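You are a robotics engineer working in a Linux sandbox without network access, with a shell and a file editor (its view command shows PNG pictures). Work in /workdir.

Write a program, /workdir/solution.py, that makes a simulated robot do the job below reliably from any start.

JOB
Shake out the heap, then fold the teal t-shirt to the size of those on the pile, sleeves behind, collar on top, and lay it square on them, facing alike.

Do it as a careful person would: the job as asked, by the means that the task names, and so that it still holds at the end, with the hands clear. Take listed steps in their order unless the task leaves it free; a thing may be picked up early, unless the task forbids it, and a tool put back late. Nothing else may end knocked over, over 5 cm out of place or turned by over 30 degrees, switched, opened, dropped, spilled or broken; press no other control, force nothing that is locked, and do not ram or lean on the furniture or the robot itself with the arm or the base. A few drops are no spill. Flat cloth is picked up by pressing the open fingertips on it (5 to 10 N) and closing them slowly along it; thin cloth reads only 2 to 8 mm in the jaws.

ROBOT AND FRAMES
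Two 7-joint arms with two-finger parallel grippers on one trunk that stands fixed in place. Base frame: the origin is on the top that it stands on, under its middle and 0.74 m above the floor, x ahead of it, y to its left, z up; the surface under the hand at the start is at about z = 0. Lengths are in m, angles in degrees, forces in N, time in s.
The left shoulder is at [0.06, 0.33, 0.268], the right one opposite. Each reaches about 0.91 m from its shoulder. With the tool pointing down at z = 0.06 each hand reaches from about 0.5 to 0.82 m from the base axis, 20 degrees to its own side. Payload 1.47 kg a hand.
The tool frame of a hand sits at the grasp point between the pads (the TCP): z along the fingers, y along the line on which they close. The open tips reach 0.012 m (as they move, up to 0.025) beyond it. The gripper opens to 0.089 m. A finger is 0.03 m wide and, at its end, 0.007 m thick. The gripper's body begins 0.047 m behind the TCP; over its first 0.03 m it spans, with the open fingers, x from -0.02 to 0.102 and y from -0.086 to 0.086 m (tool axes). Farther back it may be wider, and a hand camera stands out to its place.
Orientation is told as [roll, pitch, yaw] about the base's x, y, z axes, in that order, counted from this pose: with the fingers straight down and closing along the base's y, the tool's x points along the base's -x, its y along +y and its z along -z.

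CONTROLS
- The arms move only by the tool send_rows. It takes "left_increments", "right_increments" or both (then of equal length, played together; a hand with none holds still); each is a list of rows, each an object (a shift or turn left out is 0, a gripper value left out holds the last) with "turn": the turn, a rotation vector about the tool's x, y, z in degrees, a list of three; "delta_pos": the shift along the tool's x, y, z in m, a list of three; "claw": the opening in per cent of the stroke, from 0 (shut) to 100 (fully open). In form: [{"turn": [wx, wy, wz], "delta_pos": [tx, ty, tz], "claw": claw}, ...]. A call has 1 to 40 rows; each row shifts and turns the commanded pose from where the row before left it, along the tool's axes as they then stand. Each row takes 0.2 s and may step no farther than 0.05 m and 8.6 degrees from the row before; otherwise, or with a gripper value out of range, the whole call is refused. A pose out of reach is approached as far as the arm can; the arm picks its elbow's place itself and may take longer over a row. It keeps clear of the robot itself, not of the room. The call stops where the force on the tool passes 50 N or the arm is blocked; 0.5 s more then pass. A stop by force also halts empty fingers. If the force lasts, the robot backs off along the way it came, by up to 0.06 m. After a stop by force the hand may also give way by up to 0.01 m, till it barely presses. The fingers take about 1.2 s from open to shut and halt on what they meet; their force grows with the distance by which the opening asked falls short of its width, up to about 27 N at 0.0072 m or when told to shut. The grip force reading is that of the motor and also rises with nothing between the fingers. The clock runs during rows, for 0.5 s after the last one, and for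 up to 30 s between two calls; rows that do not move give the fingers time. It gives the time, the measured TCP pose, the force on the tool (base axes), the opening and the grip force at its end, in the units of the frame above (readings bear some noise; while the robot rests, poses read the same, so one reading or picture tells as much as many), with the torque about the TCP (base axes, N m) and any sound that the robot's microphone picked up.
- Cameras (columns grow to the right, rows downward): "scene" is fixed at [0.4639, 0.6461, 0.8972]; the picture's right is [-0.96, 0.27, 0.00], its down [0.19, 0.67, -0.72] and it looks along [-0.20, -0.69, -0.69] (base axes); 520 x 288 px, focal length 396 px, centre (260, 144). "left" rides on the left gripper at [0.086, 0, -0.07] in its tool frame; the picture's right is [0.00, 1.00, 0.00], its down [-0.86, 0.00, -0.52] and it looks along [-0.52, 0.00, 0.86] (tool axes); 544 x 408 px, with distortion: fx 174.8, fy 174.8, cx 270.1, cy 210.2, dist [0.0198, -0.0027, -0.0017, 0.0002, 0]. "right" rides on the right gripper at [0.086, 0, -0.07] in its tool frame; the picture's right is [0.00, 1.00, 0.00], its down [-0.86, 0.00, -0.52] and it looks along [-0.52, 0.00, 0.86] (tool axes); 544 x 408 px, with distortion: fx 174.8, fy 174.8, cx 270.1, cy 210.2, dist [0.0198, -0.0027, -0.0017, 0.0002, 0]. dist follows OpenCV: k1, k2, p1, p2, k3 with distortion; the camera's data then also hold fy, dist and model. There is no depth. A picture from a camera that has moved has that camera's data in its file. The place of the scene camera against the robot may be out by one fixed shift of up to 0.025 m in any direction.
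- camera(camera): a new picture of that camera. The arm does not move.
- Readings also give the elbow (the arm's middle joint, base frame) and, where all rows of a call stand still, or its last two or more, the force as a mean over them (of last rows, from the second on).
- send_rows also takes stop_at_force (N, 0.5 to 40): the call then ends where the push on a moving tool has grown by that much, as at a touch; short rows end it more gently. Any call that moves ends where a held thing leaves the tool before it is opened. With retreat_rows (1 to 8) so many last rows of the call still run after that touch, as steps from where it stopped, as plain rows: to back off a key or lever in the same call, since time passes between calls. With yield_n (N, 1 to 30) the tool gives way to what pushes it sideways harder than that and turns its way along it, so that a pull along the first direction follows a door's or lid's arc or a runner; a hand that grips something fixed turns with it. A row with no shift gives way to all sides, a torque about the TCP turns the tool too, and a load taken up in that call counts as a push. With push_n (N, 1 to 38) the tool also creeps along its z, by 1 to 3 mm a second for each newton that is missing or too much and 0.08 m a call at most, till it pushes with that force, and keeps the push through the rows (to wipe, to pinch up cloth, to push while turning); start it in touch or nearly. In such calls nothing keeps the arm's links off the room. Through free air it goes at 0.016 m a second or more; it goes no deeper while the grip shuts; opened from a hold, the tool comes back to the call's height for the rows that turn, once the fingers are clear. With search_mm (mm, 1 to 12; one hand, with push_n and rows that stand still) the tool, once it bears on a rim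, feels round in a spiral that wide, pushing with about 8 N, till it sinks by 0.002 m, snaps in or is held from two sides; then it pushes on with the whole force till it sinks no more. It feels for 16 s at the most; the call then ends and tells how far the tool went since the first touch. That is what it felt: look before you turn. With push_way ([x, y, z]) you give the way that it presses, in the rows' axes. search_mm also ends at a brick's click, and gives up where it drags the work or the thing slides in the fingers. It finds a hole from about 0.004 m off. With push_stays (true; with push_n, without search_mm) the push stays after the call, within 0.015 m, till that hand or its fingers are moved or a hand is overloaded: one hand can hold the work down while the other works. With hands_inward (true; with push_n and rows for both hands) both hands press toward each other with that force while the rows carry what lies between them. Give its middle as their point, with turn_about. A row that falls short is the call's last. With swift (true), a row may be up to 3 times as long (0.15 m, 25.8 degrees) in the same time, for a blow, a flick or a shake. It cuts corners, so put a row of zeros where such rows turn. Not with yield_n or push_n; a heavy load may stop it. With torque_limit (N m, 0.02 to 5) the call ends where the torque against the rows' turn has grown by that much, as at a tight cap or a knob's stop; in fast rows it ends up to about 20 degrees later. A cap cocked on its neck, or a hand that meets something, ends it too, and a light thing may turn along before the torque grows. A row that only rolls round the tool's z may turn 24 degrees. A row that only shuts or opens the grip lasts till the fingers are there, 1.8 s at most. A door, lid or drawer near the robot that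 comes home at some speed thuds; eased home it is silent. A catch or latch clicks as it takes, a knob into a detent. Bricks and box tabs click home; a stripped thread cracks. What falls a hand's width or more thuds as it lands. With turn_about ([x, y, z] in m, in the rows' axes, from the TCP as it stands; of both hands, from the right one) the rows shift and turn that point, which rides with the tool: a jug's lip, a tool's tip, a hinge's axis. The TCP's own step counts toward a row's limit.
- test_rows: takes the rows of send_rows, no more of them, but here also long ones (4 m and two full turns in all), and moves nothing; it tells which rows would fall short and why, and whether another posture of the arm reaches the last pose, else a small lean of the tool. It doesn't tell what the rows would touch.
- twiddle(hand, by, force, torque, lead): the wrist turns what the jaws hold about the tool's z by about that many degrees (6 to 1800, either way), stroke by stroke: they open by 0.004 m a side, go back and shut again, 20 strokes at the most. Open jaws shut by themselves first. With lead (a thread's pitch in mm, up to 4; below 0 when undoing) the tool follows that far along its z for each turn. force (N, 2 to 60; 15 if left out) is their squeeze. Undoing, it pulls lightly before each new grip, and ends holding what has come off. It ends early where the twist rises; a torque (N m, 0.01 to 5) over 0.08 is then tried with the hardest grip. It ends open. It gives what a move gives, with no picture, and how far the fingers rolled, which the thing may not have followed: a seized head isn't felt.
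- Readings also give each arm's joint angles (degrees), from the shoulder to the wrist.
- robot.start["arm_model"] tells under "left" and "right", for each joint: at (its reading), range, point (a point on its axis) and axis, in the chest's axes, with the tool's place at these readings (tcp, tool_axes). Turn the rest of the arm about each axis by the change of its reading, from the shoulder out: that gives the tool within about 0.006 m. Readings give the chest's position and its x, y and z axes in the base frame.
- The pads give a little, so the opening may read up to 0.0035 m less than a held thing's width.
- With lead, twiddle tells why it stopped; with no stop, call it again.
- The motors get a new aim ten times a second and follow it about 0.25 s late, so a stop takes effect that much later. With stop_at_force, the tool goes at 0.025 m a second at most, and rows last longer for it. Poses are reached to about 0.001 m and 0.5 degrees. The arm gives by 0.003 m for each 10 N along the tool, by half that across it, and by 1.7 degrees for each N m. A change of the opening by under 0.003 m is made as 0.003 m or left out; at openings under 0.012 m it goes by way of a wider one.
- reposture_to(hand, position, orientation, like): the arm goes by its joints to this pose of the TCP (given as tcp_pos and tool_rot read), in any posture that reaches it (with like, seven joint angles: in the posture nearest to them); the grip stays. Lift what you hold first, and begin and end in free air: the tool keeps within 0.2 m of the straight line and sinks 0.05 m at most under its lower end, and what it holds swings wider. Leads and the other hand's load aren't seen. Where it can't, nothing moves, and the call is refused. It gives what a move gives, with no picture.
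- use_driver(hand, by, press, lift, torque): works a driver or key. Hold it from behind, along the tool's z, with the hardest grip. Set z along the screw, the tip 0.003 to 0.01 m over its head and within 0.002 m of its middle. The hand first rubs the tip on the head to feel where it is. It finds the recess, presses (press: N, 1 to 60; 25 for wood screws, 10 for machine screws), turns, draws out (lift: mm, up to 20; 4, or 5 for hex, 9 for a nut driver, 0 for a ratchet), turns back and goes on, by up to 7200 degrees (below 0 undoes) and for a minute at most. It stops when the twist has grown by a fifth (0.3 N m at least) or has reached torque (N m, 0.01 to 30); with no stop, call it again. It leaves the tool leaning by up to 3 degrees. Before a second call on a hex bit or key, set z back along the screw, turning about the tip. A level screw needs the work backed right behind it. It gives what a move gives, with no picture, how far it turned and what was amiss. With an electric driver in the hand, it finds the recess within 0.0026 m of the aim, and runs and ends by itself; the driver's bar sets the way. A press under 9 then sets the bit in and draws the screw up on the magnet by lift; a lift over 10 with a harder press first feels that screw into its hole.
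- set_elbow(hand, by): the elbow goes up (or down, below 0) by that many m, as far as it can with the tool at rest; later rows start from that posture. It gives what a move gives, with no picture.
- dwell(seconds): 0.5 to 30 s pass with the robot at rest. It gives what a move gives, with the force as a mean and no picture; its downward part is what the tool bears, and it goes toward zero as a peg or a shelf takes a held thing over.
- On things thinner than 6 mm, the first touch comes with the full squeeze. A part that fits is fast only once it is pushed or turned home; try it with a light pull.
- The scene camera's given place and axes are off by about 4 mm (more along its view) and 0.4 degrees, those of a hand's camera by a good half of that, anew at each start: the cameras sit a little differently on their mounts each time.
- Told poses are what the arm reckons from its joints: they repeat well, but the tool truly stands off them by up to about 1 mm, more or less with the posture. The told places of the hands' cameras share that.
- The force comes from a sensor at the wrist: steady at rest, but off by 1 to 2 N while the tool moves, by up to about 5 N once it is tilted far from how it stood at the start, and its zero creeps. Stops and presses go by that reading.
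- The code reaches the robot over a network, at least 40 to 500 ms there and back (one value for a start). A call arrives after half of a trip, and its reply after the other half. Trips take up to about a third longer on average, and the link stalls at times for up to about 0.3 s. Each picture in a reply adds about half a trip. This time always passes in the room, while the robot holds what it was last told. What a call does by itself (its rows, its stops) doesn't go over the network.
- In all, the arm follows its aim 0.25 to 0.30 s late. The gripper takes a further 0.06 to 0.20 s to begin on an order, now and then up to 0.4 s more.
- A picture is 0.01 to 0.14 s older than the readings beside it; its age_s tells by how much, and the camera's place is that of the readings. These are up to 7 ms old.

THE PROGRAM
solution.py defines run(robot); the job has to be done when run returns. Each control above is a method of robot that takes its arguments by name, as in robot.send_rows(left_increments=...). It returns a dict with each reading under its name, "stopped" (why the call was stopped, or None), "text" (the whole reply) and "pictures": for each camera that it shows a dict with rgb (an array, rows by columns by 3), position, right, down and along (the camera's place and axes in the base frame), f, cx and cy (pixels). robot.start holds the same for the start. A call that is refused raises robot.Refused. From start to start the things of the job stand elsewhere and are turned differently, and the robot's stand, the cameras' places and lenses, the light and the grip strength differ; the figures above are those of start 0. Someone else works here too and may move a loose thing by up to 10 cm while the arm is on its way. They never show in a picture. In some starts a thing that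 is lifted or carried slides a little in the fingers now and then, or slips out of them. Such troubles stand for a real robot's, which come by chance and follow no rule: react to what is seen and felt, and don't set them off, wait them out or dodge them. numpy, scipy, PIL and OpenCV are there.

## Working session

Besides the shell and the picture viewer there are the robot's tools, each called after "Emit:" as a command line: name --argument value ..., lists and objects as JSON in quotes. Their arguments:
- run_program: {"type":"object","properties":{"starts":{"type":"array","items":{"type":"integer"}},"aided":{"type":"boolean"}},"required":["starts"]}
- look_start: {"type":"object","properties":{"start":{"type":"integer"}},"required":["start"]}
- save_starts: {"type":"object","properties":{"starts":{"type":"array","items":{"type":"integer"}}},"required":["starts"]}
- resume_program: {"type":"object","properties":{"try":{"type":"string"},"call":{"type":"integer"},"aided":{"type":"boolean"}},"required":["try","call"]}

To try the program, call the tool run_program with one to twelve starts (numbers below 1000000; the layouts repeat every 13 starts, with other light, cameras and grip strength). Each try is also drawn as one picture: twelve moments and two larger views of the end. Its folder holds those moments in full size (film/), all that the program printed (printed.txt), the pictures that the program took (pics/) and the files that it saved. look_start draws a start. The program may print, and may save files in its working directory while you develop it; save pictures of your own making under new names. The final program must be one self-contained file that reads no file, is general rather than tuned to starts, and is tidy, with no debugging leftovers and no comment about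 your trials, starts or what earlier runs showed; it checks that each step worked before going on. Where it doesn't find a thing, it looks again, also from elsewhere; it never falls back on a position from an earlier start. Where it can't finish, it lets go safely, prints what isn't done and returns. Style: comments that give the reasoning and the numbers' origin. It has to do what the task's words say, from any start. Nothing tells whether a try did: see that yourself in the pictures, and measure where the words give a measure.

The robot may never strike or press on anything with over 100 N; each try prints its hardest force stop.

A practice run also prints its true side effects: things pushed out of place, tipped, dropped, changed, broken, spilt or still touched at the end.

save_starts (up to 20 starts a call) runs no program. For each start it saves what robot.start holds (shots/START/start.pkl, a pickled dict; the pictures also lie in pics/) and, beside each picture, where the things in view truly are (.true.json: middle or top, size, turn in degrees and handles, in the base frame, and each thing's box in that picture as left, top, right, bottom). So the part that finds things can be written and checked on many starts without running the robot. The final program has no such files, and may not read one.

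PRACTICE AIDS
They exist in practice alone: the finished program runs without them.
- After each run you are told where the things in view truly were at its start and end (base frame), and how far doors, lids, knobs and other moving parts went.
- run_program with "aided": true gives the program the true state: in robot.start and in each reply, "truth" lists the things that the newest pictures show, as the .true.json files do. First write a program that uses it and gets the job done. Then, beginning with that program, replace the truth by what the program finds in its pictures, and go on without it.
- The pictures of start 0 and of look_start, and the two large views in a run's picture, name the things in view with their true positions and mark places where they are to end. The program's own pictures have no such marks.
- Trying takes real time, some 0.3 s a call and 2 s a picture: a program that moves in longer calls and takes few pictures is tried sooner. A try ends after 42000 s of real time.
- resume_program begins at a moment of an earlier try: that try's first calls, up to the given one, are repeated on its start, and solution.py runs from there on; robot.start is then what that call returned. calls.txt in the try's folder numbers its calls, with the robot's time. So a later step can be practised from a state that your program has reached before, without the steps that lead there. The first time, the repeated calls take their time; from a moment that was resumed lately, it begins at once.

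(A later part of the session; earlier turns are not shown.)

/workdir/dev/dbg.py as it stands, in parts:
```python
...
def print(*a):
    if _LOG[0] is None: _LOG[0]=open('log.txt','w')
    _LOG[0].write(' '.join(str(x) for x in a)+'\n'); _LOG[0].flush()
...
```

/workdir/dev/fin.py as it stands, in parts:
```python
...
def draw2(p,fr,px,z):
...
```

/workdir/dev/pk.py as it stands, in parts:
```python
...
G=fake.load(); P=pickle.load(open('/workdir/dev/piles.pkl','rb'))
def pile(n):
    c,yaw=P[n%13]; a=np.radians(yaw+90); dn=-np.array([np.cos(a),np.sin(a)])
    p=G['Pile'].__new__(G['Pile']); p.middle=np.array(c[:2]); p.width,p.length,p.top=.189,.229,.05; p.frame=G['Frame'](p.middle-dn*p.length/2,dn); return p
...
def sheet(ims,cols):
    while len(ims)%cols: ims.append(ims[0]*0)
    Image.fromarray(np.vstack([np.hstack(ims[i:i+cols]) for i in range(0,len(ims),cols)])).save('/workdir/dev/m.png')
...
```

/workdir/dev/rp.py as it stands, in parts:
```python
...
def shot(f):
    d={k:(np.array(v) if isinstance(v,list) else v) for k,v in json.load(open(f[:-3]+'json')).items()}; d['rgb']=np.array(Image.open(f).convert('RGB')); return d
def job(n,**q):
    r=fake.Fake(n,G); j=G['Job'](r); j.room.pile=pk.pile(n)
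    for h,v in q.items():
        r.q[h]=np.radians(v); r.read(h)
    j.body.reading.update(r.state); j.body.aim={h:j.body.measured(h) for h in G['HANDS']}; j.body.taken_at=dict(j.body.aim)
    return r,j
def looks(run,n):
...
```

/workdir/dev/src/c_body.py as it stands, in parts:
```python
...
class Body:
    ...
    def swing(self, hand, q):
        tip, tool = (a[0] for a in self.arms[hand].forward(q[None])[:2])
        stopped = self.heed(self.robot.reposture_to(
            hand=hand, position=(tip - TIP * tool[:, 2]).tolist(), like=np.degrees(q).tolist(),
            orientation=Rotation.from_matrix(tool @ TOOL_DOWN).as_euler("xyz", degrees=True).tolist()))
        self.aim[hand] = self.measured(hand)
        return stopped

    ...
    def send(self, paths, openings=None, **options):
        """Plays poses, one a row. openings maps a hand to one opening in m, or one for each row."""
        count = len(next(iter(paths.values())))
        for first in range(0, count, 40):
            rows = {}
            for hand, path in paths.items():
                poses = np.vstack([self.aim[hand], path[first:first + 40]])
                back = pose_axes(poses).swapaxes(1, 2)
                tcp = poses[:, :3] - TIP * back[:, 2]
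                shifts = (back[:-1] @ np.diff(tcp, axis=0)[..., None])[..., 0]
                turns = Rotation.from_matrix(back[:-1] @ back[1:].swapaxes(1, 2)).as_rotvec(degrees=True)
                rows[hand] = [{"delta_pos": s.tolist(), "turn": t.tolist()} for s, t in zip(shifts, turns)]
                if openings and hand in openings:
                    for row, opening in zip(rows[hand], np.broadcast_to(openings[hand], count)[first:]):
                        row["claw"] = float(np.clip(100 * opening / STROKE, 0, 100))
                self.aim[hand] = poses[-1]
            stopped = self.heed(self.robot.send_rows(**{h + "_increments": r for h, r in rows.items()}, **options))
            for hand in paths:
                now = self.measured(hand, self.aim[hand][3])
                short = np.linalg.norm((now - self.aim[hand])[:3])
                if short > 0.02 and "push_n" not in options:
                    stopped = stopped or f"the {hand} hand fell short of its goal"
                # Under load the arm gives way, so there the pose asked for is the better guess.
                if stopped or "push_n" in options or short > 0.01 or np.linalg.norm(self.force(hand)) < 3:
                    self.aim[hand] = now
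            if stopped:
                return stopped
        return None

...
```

Emit:
run_program --starts '[160,161,162,163,164,165,166,167,168,169,170,171]'

```text
start 160: the program ran to its end; ended at 474 s after 255 calls; force stops 0; side effects: none; picture: runs/032_start160/film.png
truly, at the start (base frame, m): teal t-shirt middle [0.15, 0.096, 0.032], its own corners (two of the hem, then the upper outer ends) [[0.236, 0.1, 0.002], [0.157, 0.091, 0.001], [0.115, 0.2, 0.001], [0.196, 0.015, 0.001]], the middle of its top edge [0.064, 0.136, 0.002], 20% lying open
truly, at the end (base frame, m): teal t-shirt middle [0.003, -0.55, 0.062], its own corners (two of the hem, then the upper outer ends) [[0.067, -0.523, 0.057], [0.094, -0.596, 0.055], [0.035, -0.522, 0.066], [0.071, -0.583, 0.063]], the middle of its top edge [0.108, -0.509, 0.051], 27% lying open; folded teal t-shirt middle [0.014, -0.548, 0.039], turned -75.0 degrees; folded teal t-shirt middle [0.021, -0.545, 0.018], turned -77.0 degrees; display board middle [0.018, -0.544, 0.004], turned -76.0 degrees
On the pile: 0.174 by 0.228 m; as shares of the limits: size 0.50, sticking out 0.27, roundness 0.14, collar 0.08, wrinkles 0.00, place 0.62.
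Done: the shirt lies folded on the pile.

start 161: the program ran to its end; ended at 950 s after 411 calls; force stops 0; side effects: none; picture: runs/032_start161/film.png
truly, at the start (base frame, m): teal t-shirt middle [0.265, 0.449, 0.032], its own corners (two of the hem, then the upper outer ends) [[0.247, 0.409, 0.001], [0.238, 0.461, 0.002], [0.277, 0.562, 0.001], [0.31, 0.401, 0.001]], the middle of its top edge [0.275, 0.483, 0.044], 19% lying open; folded teal t-shirt middle [0.182, -0.108, 0.039], turned -101.0 degrees; folded teal t-shirt middle [0.19, -0.108, 0.018], turned -102.0 degrees; display board middle [0.186, -0.107, 0.004], turned -102.0 degrees
truly, at the end (base frame, m): teal t-shirt middle [0.168, -0.103, 0.063], its own corners (two of the hem, then the upper outer ends) [[0.263, -0.088, 0.054], [0.248, -0.12, 0.054], [0.218, -0.044, 0.069], [0.187, -0.145, 0.07]], the middle of its top edge [0.27, -0.136, 0.054], 25% lying open; folded teal t-shirt middle [0.182, -0.108, 0.039], turned -101.0 degrees; folded teal t-shirt middle [0.19, -0.108, 0.018], turned -102.0 degrees; display board middle [0.186, -0.106, 0.004], turned -102.0 degrees
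A step failed at 104 s: the arms have no room for laying the shirt down.
A step failed at 379 s: the left hand holds no cloth.
On the pile: 0.176 by 0.216 m; as shares of the limits: size 0.30, sticking out 0.42, roundness 0.47, collar 0.40, wrinkles 0.24, place 0.30.
Done: the shirt lies folded on the pile.

start 162: the program ran to its end; ended at 2177 s after 1070 calls; force stops 0; side effects: none; picture: runs/032_start162/film.png
truly, at the start (base frame, m): teal t-shirt middle [0.115, 0.116, 0.032], its own corners (two of the hem, then the upper outer ends) [[0.196, 0.147, 0.002], [0.124, 0.113, 0.001], [0.049, 0.203, 0.001], [0.185, 0.054, 0.001]], the middle of its top edge [0.022, 0.126, 0.002], 20% lying open; folded teal t-shirt middle [0.334, -0.499, 0.039], turned -89.0 degrees; folded teal t-shirt middle [0.342, -0.504, 0.018], turned -90.0 degrees; display board middle [0.338, -0.497, 0.004], turned -90.0 degrees
truly, at the end (base frame, m): teal t-shirt middle [0.326, -0.501, 0.064], its own corners (two of the hem, then the upper outer ends) [[0.394, -0.493, 0.051], [0.387, -0.542, 0.051], [0.379, -0.489, 0.063], [0.393, -0.555, 0.056]], the middle of its top edge [0.448, -0.512, 0.051], 27% lying open; folded teal t-shirt middle [0.335, -0.499, 0.039], turned -89.0 degrees; folded teal t-shirt middle [0.342, -0.504, 0.018], turned -90.0 degrees; display board middle [0.338, -0.497, 0.004], turned -90.0 degrees
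On the pile: 0.179 by 0.239 m; as shares of the limits: size 0.57, sticking out 0.37, roundness 0.65, collar 0.00, wrinkles 0.74, place 0.34.
On the pile: 0.202 by 0.224 m; as shares of the limits: size 0.65, sticking out 1.01, roundness 0.82, collar 0.24, wrinkles 0.19, place 0.89.
On the pile: 0.188 by 0.228 m; as shares of the limits: size 0.16, sticking out 0.30, roundness 0.37, collar 0.16, wrinkles 0.00, place 1.14.
A step failed at 1832 s: the left hand holds no cloth.
On the pile: 0.177 by 0.227 m; as shares of the limits: size 0.35, sticking out 0.36, roundness 0.24, collar 0.24, wrinkles 0.00, place 0.55.
Done: the shirt lies folded on the pile.

start 163: the program ran to its end; ended at 476 s after 258 calls; force stops 0; side effects: none; picture: runs/032_start163/film.png
truly, at the start (base frame, m): teal t-shirt middle [0.198, 0.461, 0.032], its own corners (two of the hem, then the upper outer ends) [[0.21, 0.504, 0.001], [0.227, 0.454, 0.002], [0.206, 0.348, 0.001], [0.145, 0.501, 0.001]], the middle of its top edge [0.195, 0.426, 0.044], 20% lying open; folded teal t-shirt middle [0.277, -0.131, 0.039], turned -65.0 degrees; folded teal t-shirt middle [0.283, -0.131, 0.018], turned -67.0 degrees; display board middle [0.28, -0.127, 0.004], turned -66.0 degrees
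truly, at the end (base frame, m): teal t-shirt middle [0.264, -0.129, 0.064], its own corners (two of the hem, then the upper outer ends) [[0.32, -0.076, 0.054], [0.347, -0.117, 0.051], [0.284, -0.092, 0.067], [0.312, -0.16, 0.061]], the middle of its top edge [0.376, -0.085, 0.055], 27% lying open; folded teal t-shirt middle [0.278, -0.131, 0.039], turned -65.0 degrees; folded teal t-shirt middle [0.283, -0.131, 0.018], turned -67.0 degrees; display board middle [0.28, -0.127, 0.004], turned -66.0 degrees
On the pile: 0.184 by 0.238 m; as shares of the limits: size 0.52, sticking out 0.38, roundness 0.58, collar 0.08, wrinkles 0.44, place 0.28.
Done: the shirt lies folded on the pile.

start 164: the program ran to its end; ended at 417 s after 210 calls; force stops 0; side effects: none; picture: runs/032_start164/film.png
truly, at the start (base frame, m): teal t-shirt middle [0.19, 0.175, 0.032], its own corners (two of the hem, then the upper outer ends) [[0.201, 0.217, 0.001], [0.218, 0.167, 0.002], [0.197, 0.061, 0.001], [0.137, 0.214, 0.001]], the middle of its top edge [0.186, 0.14, 0.044], 20% lying open; folded teal t-shirt middle [0.281, -0.419, 0.039], turned -99.0 degrees; folded teal t-shirt middle [0.288, -0.425, 0.018], turned -100.0 degrees; display board middle [0.285, -0.418, 0.004], turned -100.0 degrees
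truly, at the end (base frame, m): teal t-shirt middle [0.266, -0.417, 0.062], its own corners (two of the hem, then the upper outer ends) [[0.352, -0.399, 0.051], [0.345, -0.485, 0.052], [0.307, -0.389, 0.064], [0.297, -0.461, 0.055]], the middle of its top edge [0.389, -0.414, 0.051], 28% lying open; folded teal t-shirt middle [0.281, -0.419, 0.039], turned -99.0 degrees; folded teal t-shirt middle [0.288, -0.425, 0.018], turned -100.0 degrees; display board middle [0.285, -0.418, 0.004], turned -100.0 degrees
On the pile: 0.187 by 0.232 m; as shares of the limits: size 0.22, sticking out 0.23, roundness 0.31, collar 0.40, wrinkles 0.08, place 0.57.
Done: the shirt lies folded on the pile.

start 165: the program ran to its end; ended at 389 s after 189 calls; force stops 0; side effects: none; picture: runs/032_start165/film.png
truly, at the start (base frame, m): teal t-shirt middle [0.115, 0.14, 0.032], its own corners (two of the hem, then the upper outer ends) [[0.12, 0.184, 0.001], [0.145, 0.137, 0.002], [0.139, 0.029, 0.001], [0.057, 0.172, 0.001]], the middle of its top edge [0.116, 0.105, 0.044], 20% lying open; folded teal t-shirt middle [0.303, -0.395, 0.039], turned -67.0 degrees; folded teal t-shirt middle [0.309, -0.387, 0.018], turned -68.0 degrees; display board middle [0.305, -0.391, 0.004], turned -67.0 degrees
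truly, at the end (base frame, m): teal t-shirt middle [0.29, -0.401, 0.062], its own corners (two of the hem, then the upper outer ends) [[0.354, -0.332, 0.057], [0.369, -0.398, 0.057], [0.302, -0.339, 0.075], [0.347, -0.413, 0.061]], the middle of its top edge [0.392, -0.35, 0.051], 28% lying open; folded teal t-shirt middle [0.303, -0.394, 0.039], turned -67.0 degrees; folded teal t-shirt middle [0.309, -0.387, 0.018], turned -68.0 degrees; display board middle [0.305, -0.391, 0.004], turned -67.0 degrees
On the pile: 0.184 by 0.224 m; as shares of the limits: size 0.02, sticking out 0.20, roundness 0.24, collar 0.16, wrinkles 0.00, place 0.25.
Done: the shirt lies folded on the pile.

start 166: the program ran to its end; ended at 956 s after 418 calls; force stops 0; side effects: none; picture: runs/032_start166/film.png
truly, at the start (base frame, m): teal t-shirt middle [0.139, 0.11, 0.032], its own corners (two of the hem, then the upper outer ends) [[0.139, 0.066, 0.001], [0.11, 0.11, 0.002], [0.104, 0.218, 0.001], [0.2, 0.084, 0.001]], the middle of its top edge [0.135, 0.145, 0.044], 19% lying open; folded teal t-shirt middle [0.359, -0.416, 0.039], turned -94.0 degrees; folded teal t-shirt middle [0.365, -0.417, 0.018], turned -95.0 degrees; display board middle [0.363, -0.414, 0.004], turned -95.0 degrees
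truly, at the end (base frame, m): teal t-shirt middle [0.349, -0.415, 0.062], its own corners (two of the hem, then the upper outer ends) [[0.452, -0.378, 0.058], [0.417, -0.43, 0.056], [0.405, -0.402, 0.068], [0.369, -0.445, 0.061]], the middle of its top edge [0.467, -0.416, 0.055], 28% lying open; folded teal t-shirt middle [0.359, -0.416, 0.039], turned -94.0 degrees; folded teal t-shirt middle [0.366, -0.417, 0.018], turned -95.0 degrees; display board middle [0.363, -0.414, 0.004], turned -95.0 degrees
On the pile: 0.187 by 0.237 m; as shares of the limits: size 0.45, sticking out 0.40, roundness 0.55, collar 0.24, wrinkles 0.05, place 0.36.
Done: the shirt lies folded on the pile.

start 167: the program ran to its end; ended at 1846 s after 923 calls; force stops 0; side effects: none; picture: runs/032_start167/film.png
truly, at the start (base frame, m): teal t-shirt middle [0.15, 0.056, 0.032], its own corners (two of the hem, then the upper outer ends) [[0.133, 0.015, 0.001], [0.122, 0.067, 0.002], [0.158, 0.169, 0.001], [0.196, 0.009, 0.001]], the middle of its top edge [0.159, 0.09, 0.044], 19% lying open; folded teal t-shirt middle [0.06, -0.54, 0.039], turned -96.0 degrees
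truly, at the end (base frame, m): teal t-shirt middle [0.042, -0.543, 0.063], its own corners (two of the hem, then the upper outer ends) [[0.125, -0.49, 0.051], [0.109, -0.556, 0.06], [0.094, -0.505, 0.068], [0.062, -0.522, 0.074]], the middle of its top edge [0.161, -0.553, 0.051], 28% lying open; folded teal t-shirt middle [0.059, -0.54, 0.039], turned -96.0 degrees; folded teal t-shirt middle [0.07, -0.538, 0.018], turned -98.0 degrees; display board middle [0.064, -0.539, 0.004], turned -97.0 degrees
A step failed at 135 s: the shirt stays tangled.
On the pile: 0.181 by 0.223 m; as shares of the limits: size 0.24, sticking out 0.85, roundness 0.65, collar 0.00, wrinkles 0.19, place 0.38.
On the pile: 0.185 by 0.236 m; as shares of the limits: size 0.34, sticking out 0.59, roundness 0.50, collar 0.24, wrinkles 0.66, place 0.19.
Done: the shirt lies folded on the pile.

start 168: the program ran to its end; ended at 1365 s after 699 calls; force stops 0; side effects: none; picture: runs/032_start168/film.png
truly, at the start (base frame, m): teal t-shirt middle [0.124, 0.132, 0.032], its own corners (two of the hem, then the upper outer ends) [[0.127, 0.176, 0.001], [0.154, 0.13, 0.002], [0.152, 0.022, 0.001], [0.065, 0.161, 0.001]], the middle of its top edge [0.127, 0.097, 0.044], 20% lying open; folded teal t-shirt middle [0.33, -0.433, 0.039], turned -52.0 degrees; folded teal t-shirt middle [0.334, -0.431, 0.018], turned -53.0 degrees; display board middle [0.331, -0.429, 0.004], turned -52.0 degrees
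truly, at the end (base frame, m): teal t-shirt middle [0.33, -0.438, 0.064], its own corners (two of the hem, then the upper outer ends) [[0.369, -0.378, 0.052], [0.4, -0.437, 0.057], [0.361, -0.395, 0.066], [0.398, -0.452, 0.063]], the middle of its top edge [0.439, -0.397, 0.052], 27% lying open; folded teal t-shirt middle [0.327, -0.436, 0.039], turned -52.0 degrees; folded teal t-shirt middle [0.334, -0.431, 0.018], turned -53.0 degrees; display board middle [0.331, -0.429, 0.004], turned -52.0 degrees
A step failed at 572 s: the print of the top shirt on the pile was not seen.
A step failed at 797 s: the right hand holds no cloth.
A step failed at 946 s: the left hand holds no cloth.
On the pile: 0.185 by 0.232 m; as shares of the limits: size 0.27, sticking out 0.53, roundness 0.73, collar 0.08, wrinkles 0.26, place 0.76.
Done: the shirt lies folded on the pile.

start 169: the program ran to its end; ended at 970 s after 452 calls; force stops 0; side effects: none; picture: runs/032_start169/film.png
truly, at the start (base frame, m): teal t-shirt middle [0.168, 0.09, 0.032], its own corners (two of the hem, then the upper outer ends) [[0.254, 0.09, 0.002], [0.175, 0.084, 0.001], [0.137, 0.195, 0.001], [0.211, 0.007, 0.001]], the middle of its top edge [0.084, 0.132, 0.002], 20% lying open
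truly, at the end (base frame, m): teal t-shirt middle [0.018, -0.573, 0.066], its own corners (two of the hem, then the upper outer ends) [[0.096, -0.552, 0.051], [0.072, -0.61, 0.053], [0.065, -0.527, 0.061], [0.062, -0.6, 0.073]], the middle of its top edge [0.113, -0.622, 0.054], 25% lying open; folded teal t-shirt middle [0.013, -0.571, 0.039], turned -112.0 degrees; display board middle [0.017, -0.57, 0.004], turned -113.0 degrees
A step failed at 138 s: the left hand holds no cloth.
On the pile: 0.182 by 0.219 m; as shares of the limits: size 0.21, sticking out 0.53, roundness 0.58, collar 0.64, wrinkles 0.32, place 0.42.
Done: the shirt lies folded on the pile.

start 170: the program ran to its end; ended at 597 s after 283 calls; force stops 0; side effects: none; picture: runs/032_start170/film.png
truly, at the start (base frame, m): teal t-shirt middle [0.181, 0.478, 0.032], its own corners (two of the hem, then the upper outer ends) [[0.097, 0.46, 0.002], [0.173, 0.482, 0.001], [0.233, 0.381, 0.001], [0.122, 0.55, 0.001]], the middle of its top edge [0.272, 0.453, 0.002], 20% lying open; folded teal t-shirt middle [0.227, -0.038, 0.039], turned -64.0 degrees; folded teal t-shirt middle [0.233, -0.036, 0.018], turned -65.0 degrees; display board middle [0.229, -0.035, 0.004], turned -65.0 degrees
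truly, at the end (base frame, m): teal t-shirt middle [0.22, -0.042, 0.063], its own corners (two of the hem, then the upper outer ends) [[0.284, 0.004, 0.059], [0.293, -0.032, 0.061], [0.241, 0.01, 0.062], [0.259, -0.063, 0.065]], the middle of its top edge [0.328, 0.005, 0.056], 27% lying open; folded teal t-shirt middle [0.227, -0.038, 0.039], turned -64.0 degrees; folded teal t-shirt middle [0.233, -0.036, 0.018], turned -65.0 degrees; display board middle [0.229, -0.034, 0.004], turned -65.0 degrees
On the pile: 0.172 by 0.237 m; as shares of the limits: size 0.48, sticking out 0.60, roundness 0.51, collar 0.08, wrinkles 0.07, place 0.58.
Done: the shirt lies folded on the pile.

start 171: the program ran to its end; ended at 304 s after 164 calls; force stops 0; side effects: none; picture: runs/032_start171/film.png
truly, at the start (base frame, m): teal t-shirt middle [0.144, 0.119, 0.032], its own corners (two of the hem, then the upper outer ends) [[0.153, 0.162, 0.001], [0.173, 0.113, 0.002], [0.157, 0.006, 0.001], [0.089, 0.156, 0.001]], the middle of its top edge [0.142, 0.084, 0.044], 20% lying open; folded teal t-shirt middle [0.164, -0.527, 0.039], turned -87.0 degrees; folded teal t-shirt middle [0.173, -0.524, 0.018], turned -89.0 degrees; display board middle [0.167, -0.525, 0.004], turned -88.0 degrees
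truly, at the end (base frame, m): teal t-shirt middle [0.144, -0.542, 0.063], its own corners (two of the hem, then the upper outer ends) [[0.252, -0.505, 0.052], [0.231, -0.563, 0.06], [0.197, -0.499, 0.065], [0.175, -0.583, 0.063]], the middle of its top edge [0.255, -0.535, 0.052], 26% lying open; folded teal t-shirt middle [0.164, -0.527, 0.039], turned -87.0 degrees; folded teal t-shirt middle [0.173, -0.524, 0.018], turned -89.0 degrees; display board middle [0.167, -0.525, 0.004], turned -88.0 degrees
On the pile: 0.191 by 0.219 m; as shares of the limits: size 0.23, sticking out 0.45, roundness 0.45, collar 0.00, wrinkles 0.00, place 0.66.
Done: the shirt lies folded on the pile.
```

```bash
cd /workdir/dev; grep -l "leant" ../runs/032_*/printed.txt; PX=.0008 python3 fin.py 032; cmp ../solution.py old/solD.py && echo same
```

```text
same
```

View /workdir/dev/m.png

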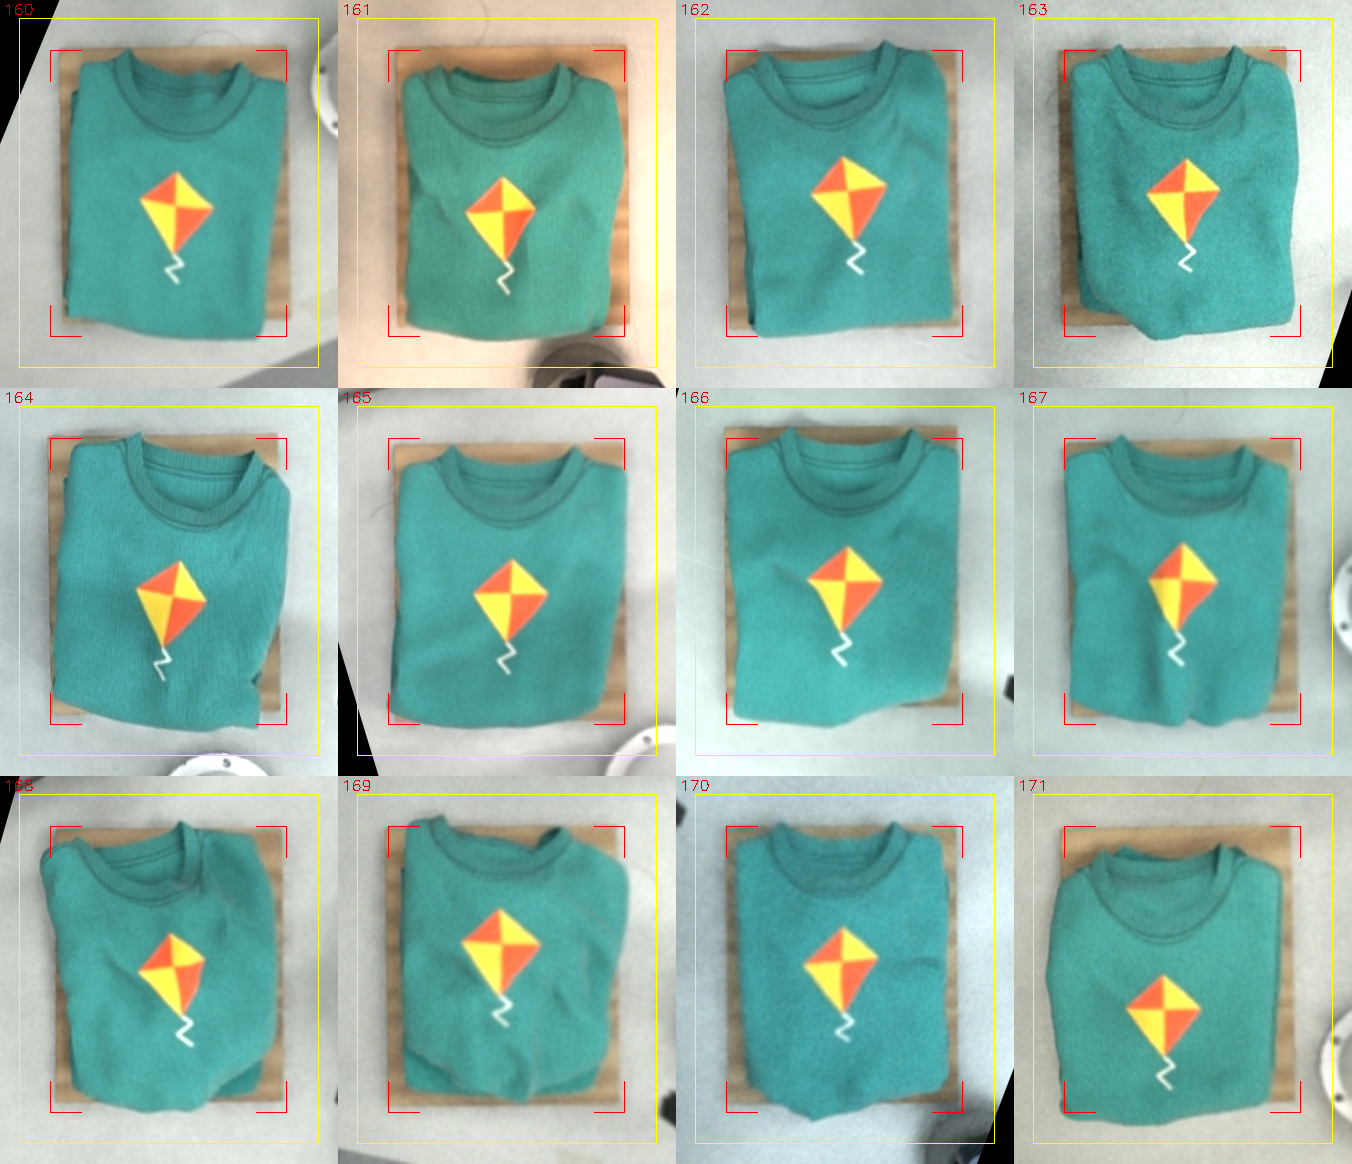

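```bash
cd /workdir/dev; python3 - <<'E'
from PIL import Image
import glob
ims=[]
for n in (167,168,169):
    im=Image.open(f'../runs/032_start{n}/film.png'); print(im.size, [f.rsplit('/',1)[1] for f in sorted(glob.glob(f'../runs/032_start{n}/film/*'))][-3:])
E
for e in 161:379 162:1832 168:572 168:797 168:946 169:138 161:104; do n=${e%:*}; t=${e#*:}; echo -n "$e  "; awk -v t=$t '$2>t-32 && $2<t+8' ../runs/032_start$n/calls.txt | cut -d' ' -f2,4 | tr '\n' ';' | sed 's/send_rows/S/g; s/reposture_to/R/g; s/camera/C/g'; echo; done; sed -n '/^class Packet/,$p' src/g_pile.py
```

```text
(1280, 1000) ['09_1226s.png', '10_1512s.png', '11_1846s.png']
(1280, 1000) ['09_979s.png', '10_1143s.png', '11_1365s.png']
(1280, 1000) ['09_723s.png', '10_849s.png', '11_970s.png']
161:379  348.4 R;348.6 C;348.9 C;358.2 R;365.4 R;366.5 S;369.7 S;372.6 S;374.4 S;376.6 S;378.6 S;379.9 S;381.1 S;382.9 S;385.5 S;386.9 S;
162:1832  1801.0 S;1805.5 S;1807.1 S;1808.8 S;1810.1 S;1812.0 R;1813.2 R;1813.4 C;1813.7 C;1817.9 R;1819.7 R;1820.9 S;1824.0 S;1826.9 S;1828.6 S;1829.9 S;1831.6 S;1833.2 S;1834.3 S;1835.8 S;1838.4 S;1839.8 S;
168:572  541.4 R;543.0 S;544.1 S;549.7 S;552.1 S;555.7 S;557.5 S;560.5 S;562.6 S;563.8 S;565.0 S;567.3 R;567.3 C;568.8 S;568.9 C;570.2 R;570.3 C;571.8 S;571.9 C;573.4 R;576.0 R;576.0 C;576.2 C;578.7 R;
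168:797  765.4 S;770.0 S;772.1 S;773.6 S;774.8 S;776.8 R;779.0 R;779.0 C;779.4 C;783.0 R;786.7 R;789.7 R;790.8 S;793.8 S;797.0 S;798.2 S;799.2 S;800.4 S;803.9 S;
168:946  915.6 S;916.7 S;918.4 S;919.8 S;924.2 S;925.4 S;926.8 S;928.0 S;929.8 R;931.4 R;931.4 C;931.5 C;933.1 R;935.1 R;935.2 C;935.3 C;940.1 R;941.7 R;942.8 S;946.0 S;948.0 S;949.5 S;950.8 S;952.8 R;
169:138  109.3 R;110.7 R;112.4 R;113.5 R;113.7 C;114.0 C;117.2 R;118.4 R;118.5 C;118.8 C;123.2 R;125.0 R;126.7 S;129.8 S;133.1 S;134.6 S;135.9 S;137.6 S;138.9 S;140.0 S;141.3 S;145.1 S;
161:104  73.6 S;74.9 S;76.6 S;78.0 S;80.0 R;82.2 R;83.8 R;84.0 C;84.3 C;89.4 R;90.8 R;92.5 R;95.2 R;96.4 S;99.6 S;103.0 S;104.4 S;109.6 S;111.0 S;
class Packet:
    """The folded shirt as it lies on the pile, from two pictures as for the pile itself.

    Its frame starts in its middle; turn and shift are what it lies off the pile by."""

    def __init__(self, room, shots):
        pile = self.pile = room.pile
        kite = print_place(room, shots, pile.middle)
        if kite[2] < pile.top + 0.012:
            raise Failure("the shirt does not cover the pile")
        rim = self.rim = self.trace(shots[0][0], kite[:2] - (OUTLINE.PRINT - pile.length / 2) * pile.frame.down)
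        # Four times an edge's direction is the same for all edges of a rectangle.
        chords = (np.roll(rim, 8, 0) - rim) @ [1, 1j]
        self.turn = wrap(np.angle(np.sum(chords ** 4 / np.abs(chords) ** 3), True) - 4 * heading(pile.frame.down)) / 4
        axes = Frame(pile.middle, direction(heading(pile.frame.down) + self.turn))
        low, high = axes.local(rim).min(0), axes.local(rim).max(0)
        self.size, self.frame = high - low, Frame(axes.at(*(low + high) / 2), axes.down)
        self.shift = self.frame.origin - pile.middle
        self.view = TopView(room, shots[:1], kite[2] - 0.01)
        self.collar = collar_place(self.view, Frame(self.frame.at(0, -self.size[1] / 2), axes.down))

    def trace(self, picture, middle):
        """Points round its rim, which shows against the board by its colour, and against the
        shirt below by a step in brightness."""
        pile, eye, height = self.pile, picture["position"], self.pile.top + 0.024
        ways = direction(np.arange(0, 360, 3)).T
        # The search runs from 0.04 m within a rounded rectangle of the pile's size to 0.07 m outside it.
        expected = 0.5 / np.linalg.norm(pile.frame.local(pile.frame.origin + ways) / [pile.width, pile.length], 6, axis=1)
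        xy = middle + (expected[:, None] + np.arange(-0.04, 0.07, 0.001))[..., None] * ways[:, None]
        rgb, _ = sample(picture, picture["rgb"], np.dstack([xy, np.full(xy.shape[:2], height)]))
        teal = np.cumsum(tealness(rgb)[:, ::-1] > 0.25, 1)[:, ::-1] > 0
        over_pile = pile.outside(eye[:2] + (xy - eye[:2]) * (eye[2] - pile.top + 0.012) / (eye[2] - height)) < 0.003
        light = np.log(rgb[..., 1] + np.float32(5))
        step = ndimage.correlate1d(light, [1, 0, 0, 0, -1], 1)
        # The shirt below is mostly the darker one. An outer edge in line with the pile's may be the pile's.
        score = np.where(np.roll(teal, -5, 1) & teal & over_pile, np.minimum(np.maximum(step, -step / 2), 0.2), teal - 1.0)
        outer = teal & ~np.roll(teal, -1, 1)
        score[outer] = np.where(over_pile, 0.12, 0.3)[outer]
        return xy[np.arange(len(xy)), best_loop(score, 0.012)]

    def off_pile(self):
        """How far it lies off the pile's edges, or askew, as a share of what is allowed."""
        pile = self.pile
        local = pile.frame.local(self.rim)
        edges = np.array([local.min(0), local.max(0)]) - [[-pile.width / 2, 0], [pile.width / 2, pile.length]]
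        return max(np.abs(edges).max() / 0.025, abs(self.turn) / 10)

    def wrinkles(self):
        """The area of its top, print and collar aside, where the brightness steps by 2 per cent a
        millimetre, as a share of 8 square centimetres, which is what one sharp pleat covers."""
        view = self.view
        outline = np.rint(view.cell(self.rim)[:, ::-1]).astype(np.int32)
        top = cv2.fillPoly(np.zeros(view.seen.shape, np.uint8), [outline], 1) > 0
        unprinted = view.teal > 0.8 * np.median(view.teal[top])
        plain = ndimage.binary_erosion(top, iterations=8) & ndimage.binary_erosion(unprinted, iterations=4)
        if self.collar is not None:
            plain &= np.linalg.norm(self.frame.local(view.xy) + [0, self.size[1] / 2] - self.collar, axis=2) > 0.07
        slope = ndimage.gaussian_gradient_magnitude(np.log(view.rgb[..., 1] + np.float32(5)), 1.0) / CELL
        return np.sum(plain & (slope > 20)) * CELL ** 2 / 8e-4

    def faults(self):
        """Its faults of shape, each as a share of what is allowed."""
        x, y = self.frame.local(self.rim).T
        edges = [(x, np.abs(y) < 0.085), (-x, np.abs(y) < 0.085), (y, np.abs(x) < 0.065)]
        return {"size": np.abs(self.size - [self.pile.width, self.pile.length]).max() / 0.025,
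                "sticking out": max(out.max() - np.median(out[along & (out > 0)]) for out, along in edges) / 0.015,
                # The pile's shirts fill 0.92 of their rectangle.
                "roundness": (0.92 - cv2.contourArea(self.rim.astype(np.float32)) / self.size.prod()) / 0.1,
                "collar": 2 if self.collar is None else abs(self.collar[0]) / 0.025}

    def misshapen(self):
        return max(self.faults().values())

    def worst(self):
        return max(self.misshapen(), self.wrinkles(), self.off_pile())

    def __str__(self):
        shares = {**self.faults(), "wrinkles": self.wrinkles(), "place": self.off_pile()}
        return (f"{self.size[0]:.3f} by {self.size[1]:.3f} m; as shares of the limits: "
                + ", ".join(f"{name} {share:.2f}" for name, share in shares.items()))
```

View /workdir/runs/032_start168/film.png

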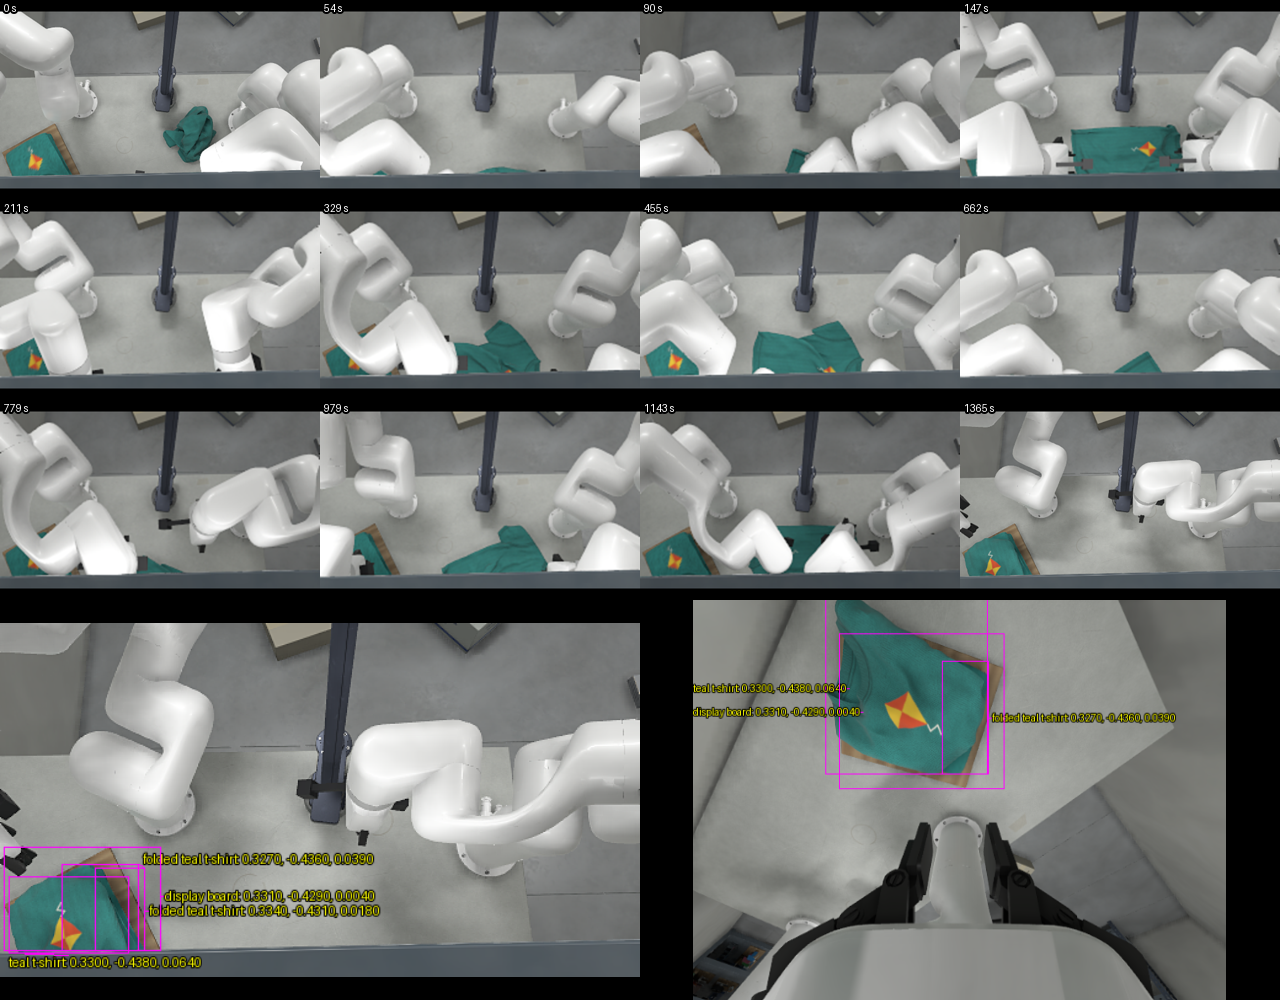

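Emit:
save_starts --starts '[160,161,162,163,164,165,166,167,168,169,170,171]'

```text
shots/160: start.pkl, pics/000_scene.true.json, pics/000_right.true.json, pics/000_left.true.json
shots/161: start.pkl, pics/000_scene.true.json, pics/000_right.true.json, pics/000_left.true.json
shots/162: start.pkl, pics/000_scene.true.json, pics/000_right.true.json, pics/000_left.true.json
shots/163: start.pkl, pics/000_scene.true.json, pics/000_right.true.json, pics/000_left.true.json
shots/164: start.pkl, pics/000_scene.true.json, pics/000_right.true.json, pics/000_left.true.json
shots/165: start.pkl, pics/000_scene.true.json, pics/000_right.true.json, pics/000_left.true.json
shots/166: start.pkl, pics/000_scene.true.json, pics/000_right.true.json, pics/000_left.true.json
shots/167: start.pkl, pics/000_scene.true.json, pics/000_right.true.json, pics/000_left.true.json
shots/168: start.pkl, pics/000_scene.true.json, pics/000_right.true.json, pics/000_left.true.json
shots/169: start.pkl, pics/000_scene.true.json, pics/000_right.true.json, pics/000_left.true.json
shots/170: start.pkl, pics/000_scene.true.json, pics/000_right.true.json, pics/000_left.true.json
shots/171: start.pkl, pics/000_scene.true.json, pics/000_right.true.json, pics/000_left.true.json
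```

```bash
cd /workdir/dev; cat > t58.py <<'E'
from rp import *
import fin,cv2
ims=[]
for n in (162,167,168,169,163):
    L=looks('032',n); p=pk.pile(n); last=-9
    for t,g in L.items():
        s=shot(g[0])
        if len({f.rsplit('_',1)[1] for f in g})==1 and np.linalg.norm(s['position'][:2]-p.middle)<.085 and t>30 and t-last>8:
            last=t
            im=fin.draw2(s,p.frame,.0017,.068); cv2.putText(im,f'{n}: {t}',(3,12),0,.42,(200,0,0),1); ims.append(im)
for n,t0 in ((161,379),(162,1832),(169,138),(161,104)):
    r,j=job(n); L=looks('032',n); t=min(k for k in L if k>t0)
    v=G['TopView'](j.room,[(shot(f),j.eyes.blind[f.rsplit('_',1)[1][:-4]]) for f in L[t]])
    im=cv2.resize(v.rgb[:340,70:390],ims[0].shape[1::-1],interpolation=cv2.INTER_AREA); cv2.putText(im,f'{n}: {t} table',(3,170),0,.42,(255,255,0),1); ims.append(im)
pk.sheet(ims,9)
E
python3 t58.py
```

```text
(no output)
```

View /workdir/dev/m.png

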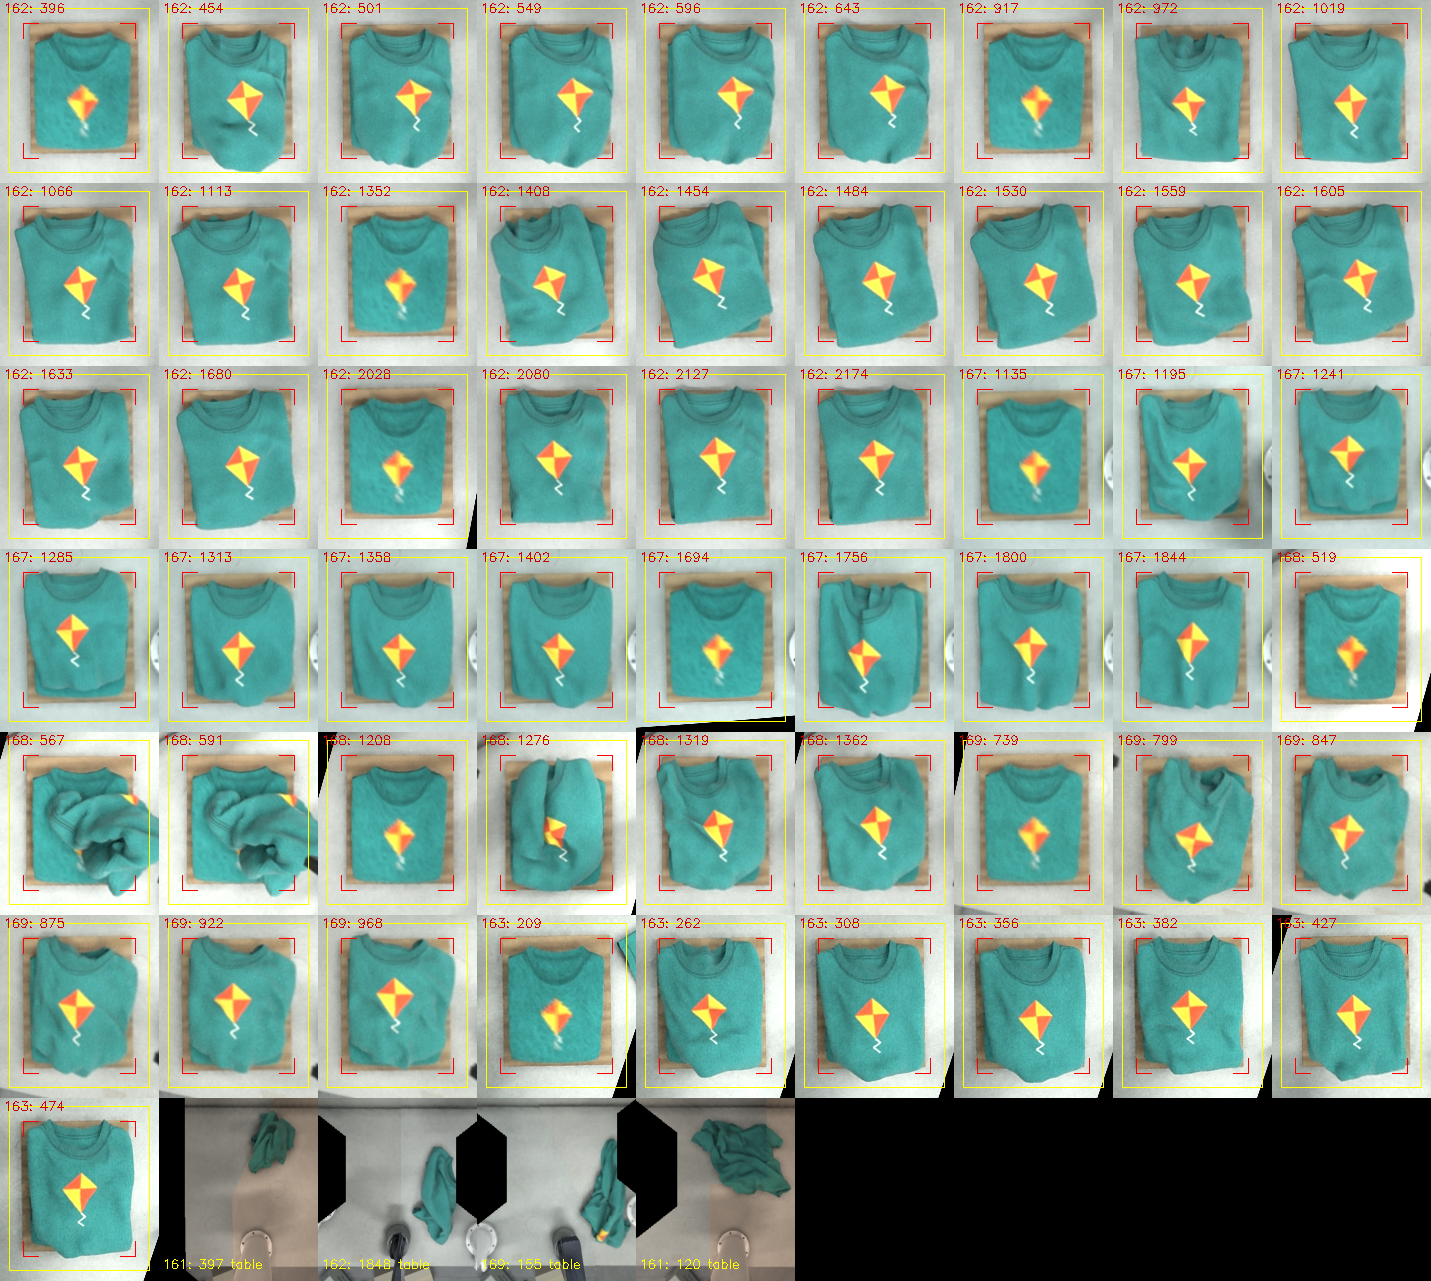

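```bash
cd /workdir; cmp solution.py runs/032_start171/solution.py && echo "solution.py is the tested file"; grep -n -i -E "^(import|from) |open\(|note\(|truth|trial|debug|TODO" solution.py; for p in $(ls runs | cut -d_ -f1 | sort -u); do d=$(ls -d runs/${p}_* | head -1); echo -n "$p n=$(ls -d runs/${p}_* | wc -l) lines=$(wc -l < $d/solution.py) t=$(tail -1 $d/calls.txt | cut -d' ' -f2); "; done; echo
```

```text
solution.py is the tested file
14:from collections import namedtuple
15:from contextlib import suppress
16:from functools import partial
17:from itertools import product
19:import numpy as np
20:import cv2
21:from scipy import ndimage
22:from scipy.spatial.transform import Rotation
003 n=1 lines=78 t=22.6; 004 n=4 lines=703 t=24.5; 005 n=1 lines=736 t=77.9; 006 n=1 lines=1058 t=100.8; 007 n=12 lines=1058 t=92.4; 008 n=1 lines=1585 t=38.8; 009 n=12 lines=1623 t=32.8; 010 n=12 lines=1715 t=181.6; 011 n=12 lines=1765 t=309.1; 012 n=1 lines=1745 t=19.9; 013 n=12 lines=1914 t=230.0; 014 n=12 lines=2009 t=334.6; 015 n=12 lines=2033 t=318.4; 017 n=12 lines=2117 t=494.6; 018 n=12 lines=2229 t=1029.9; 019 n=12 lines=2188 t=341.2; 021 n=1 lines=4 t=3.8; 022 n=1 lines=4 t=165.5; 025 n=1 lines=3 t=3.5; 028 n=12 lines=2227 t=732.9; 030 n=1 lines=5 t=166.1; 031 n=1 lines=8 t=166.8; 032 n=12 lines=2295 t=474.0; 
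```

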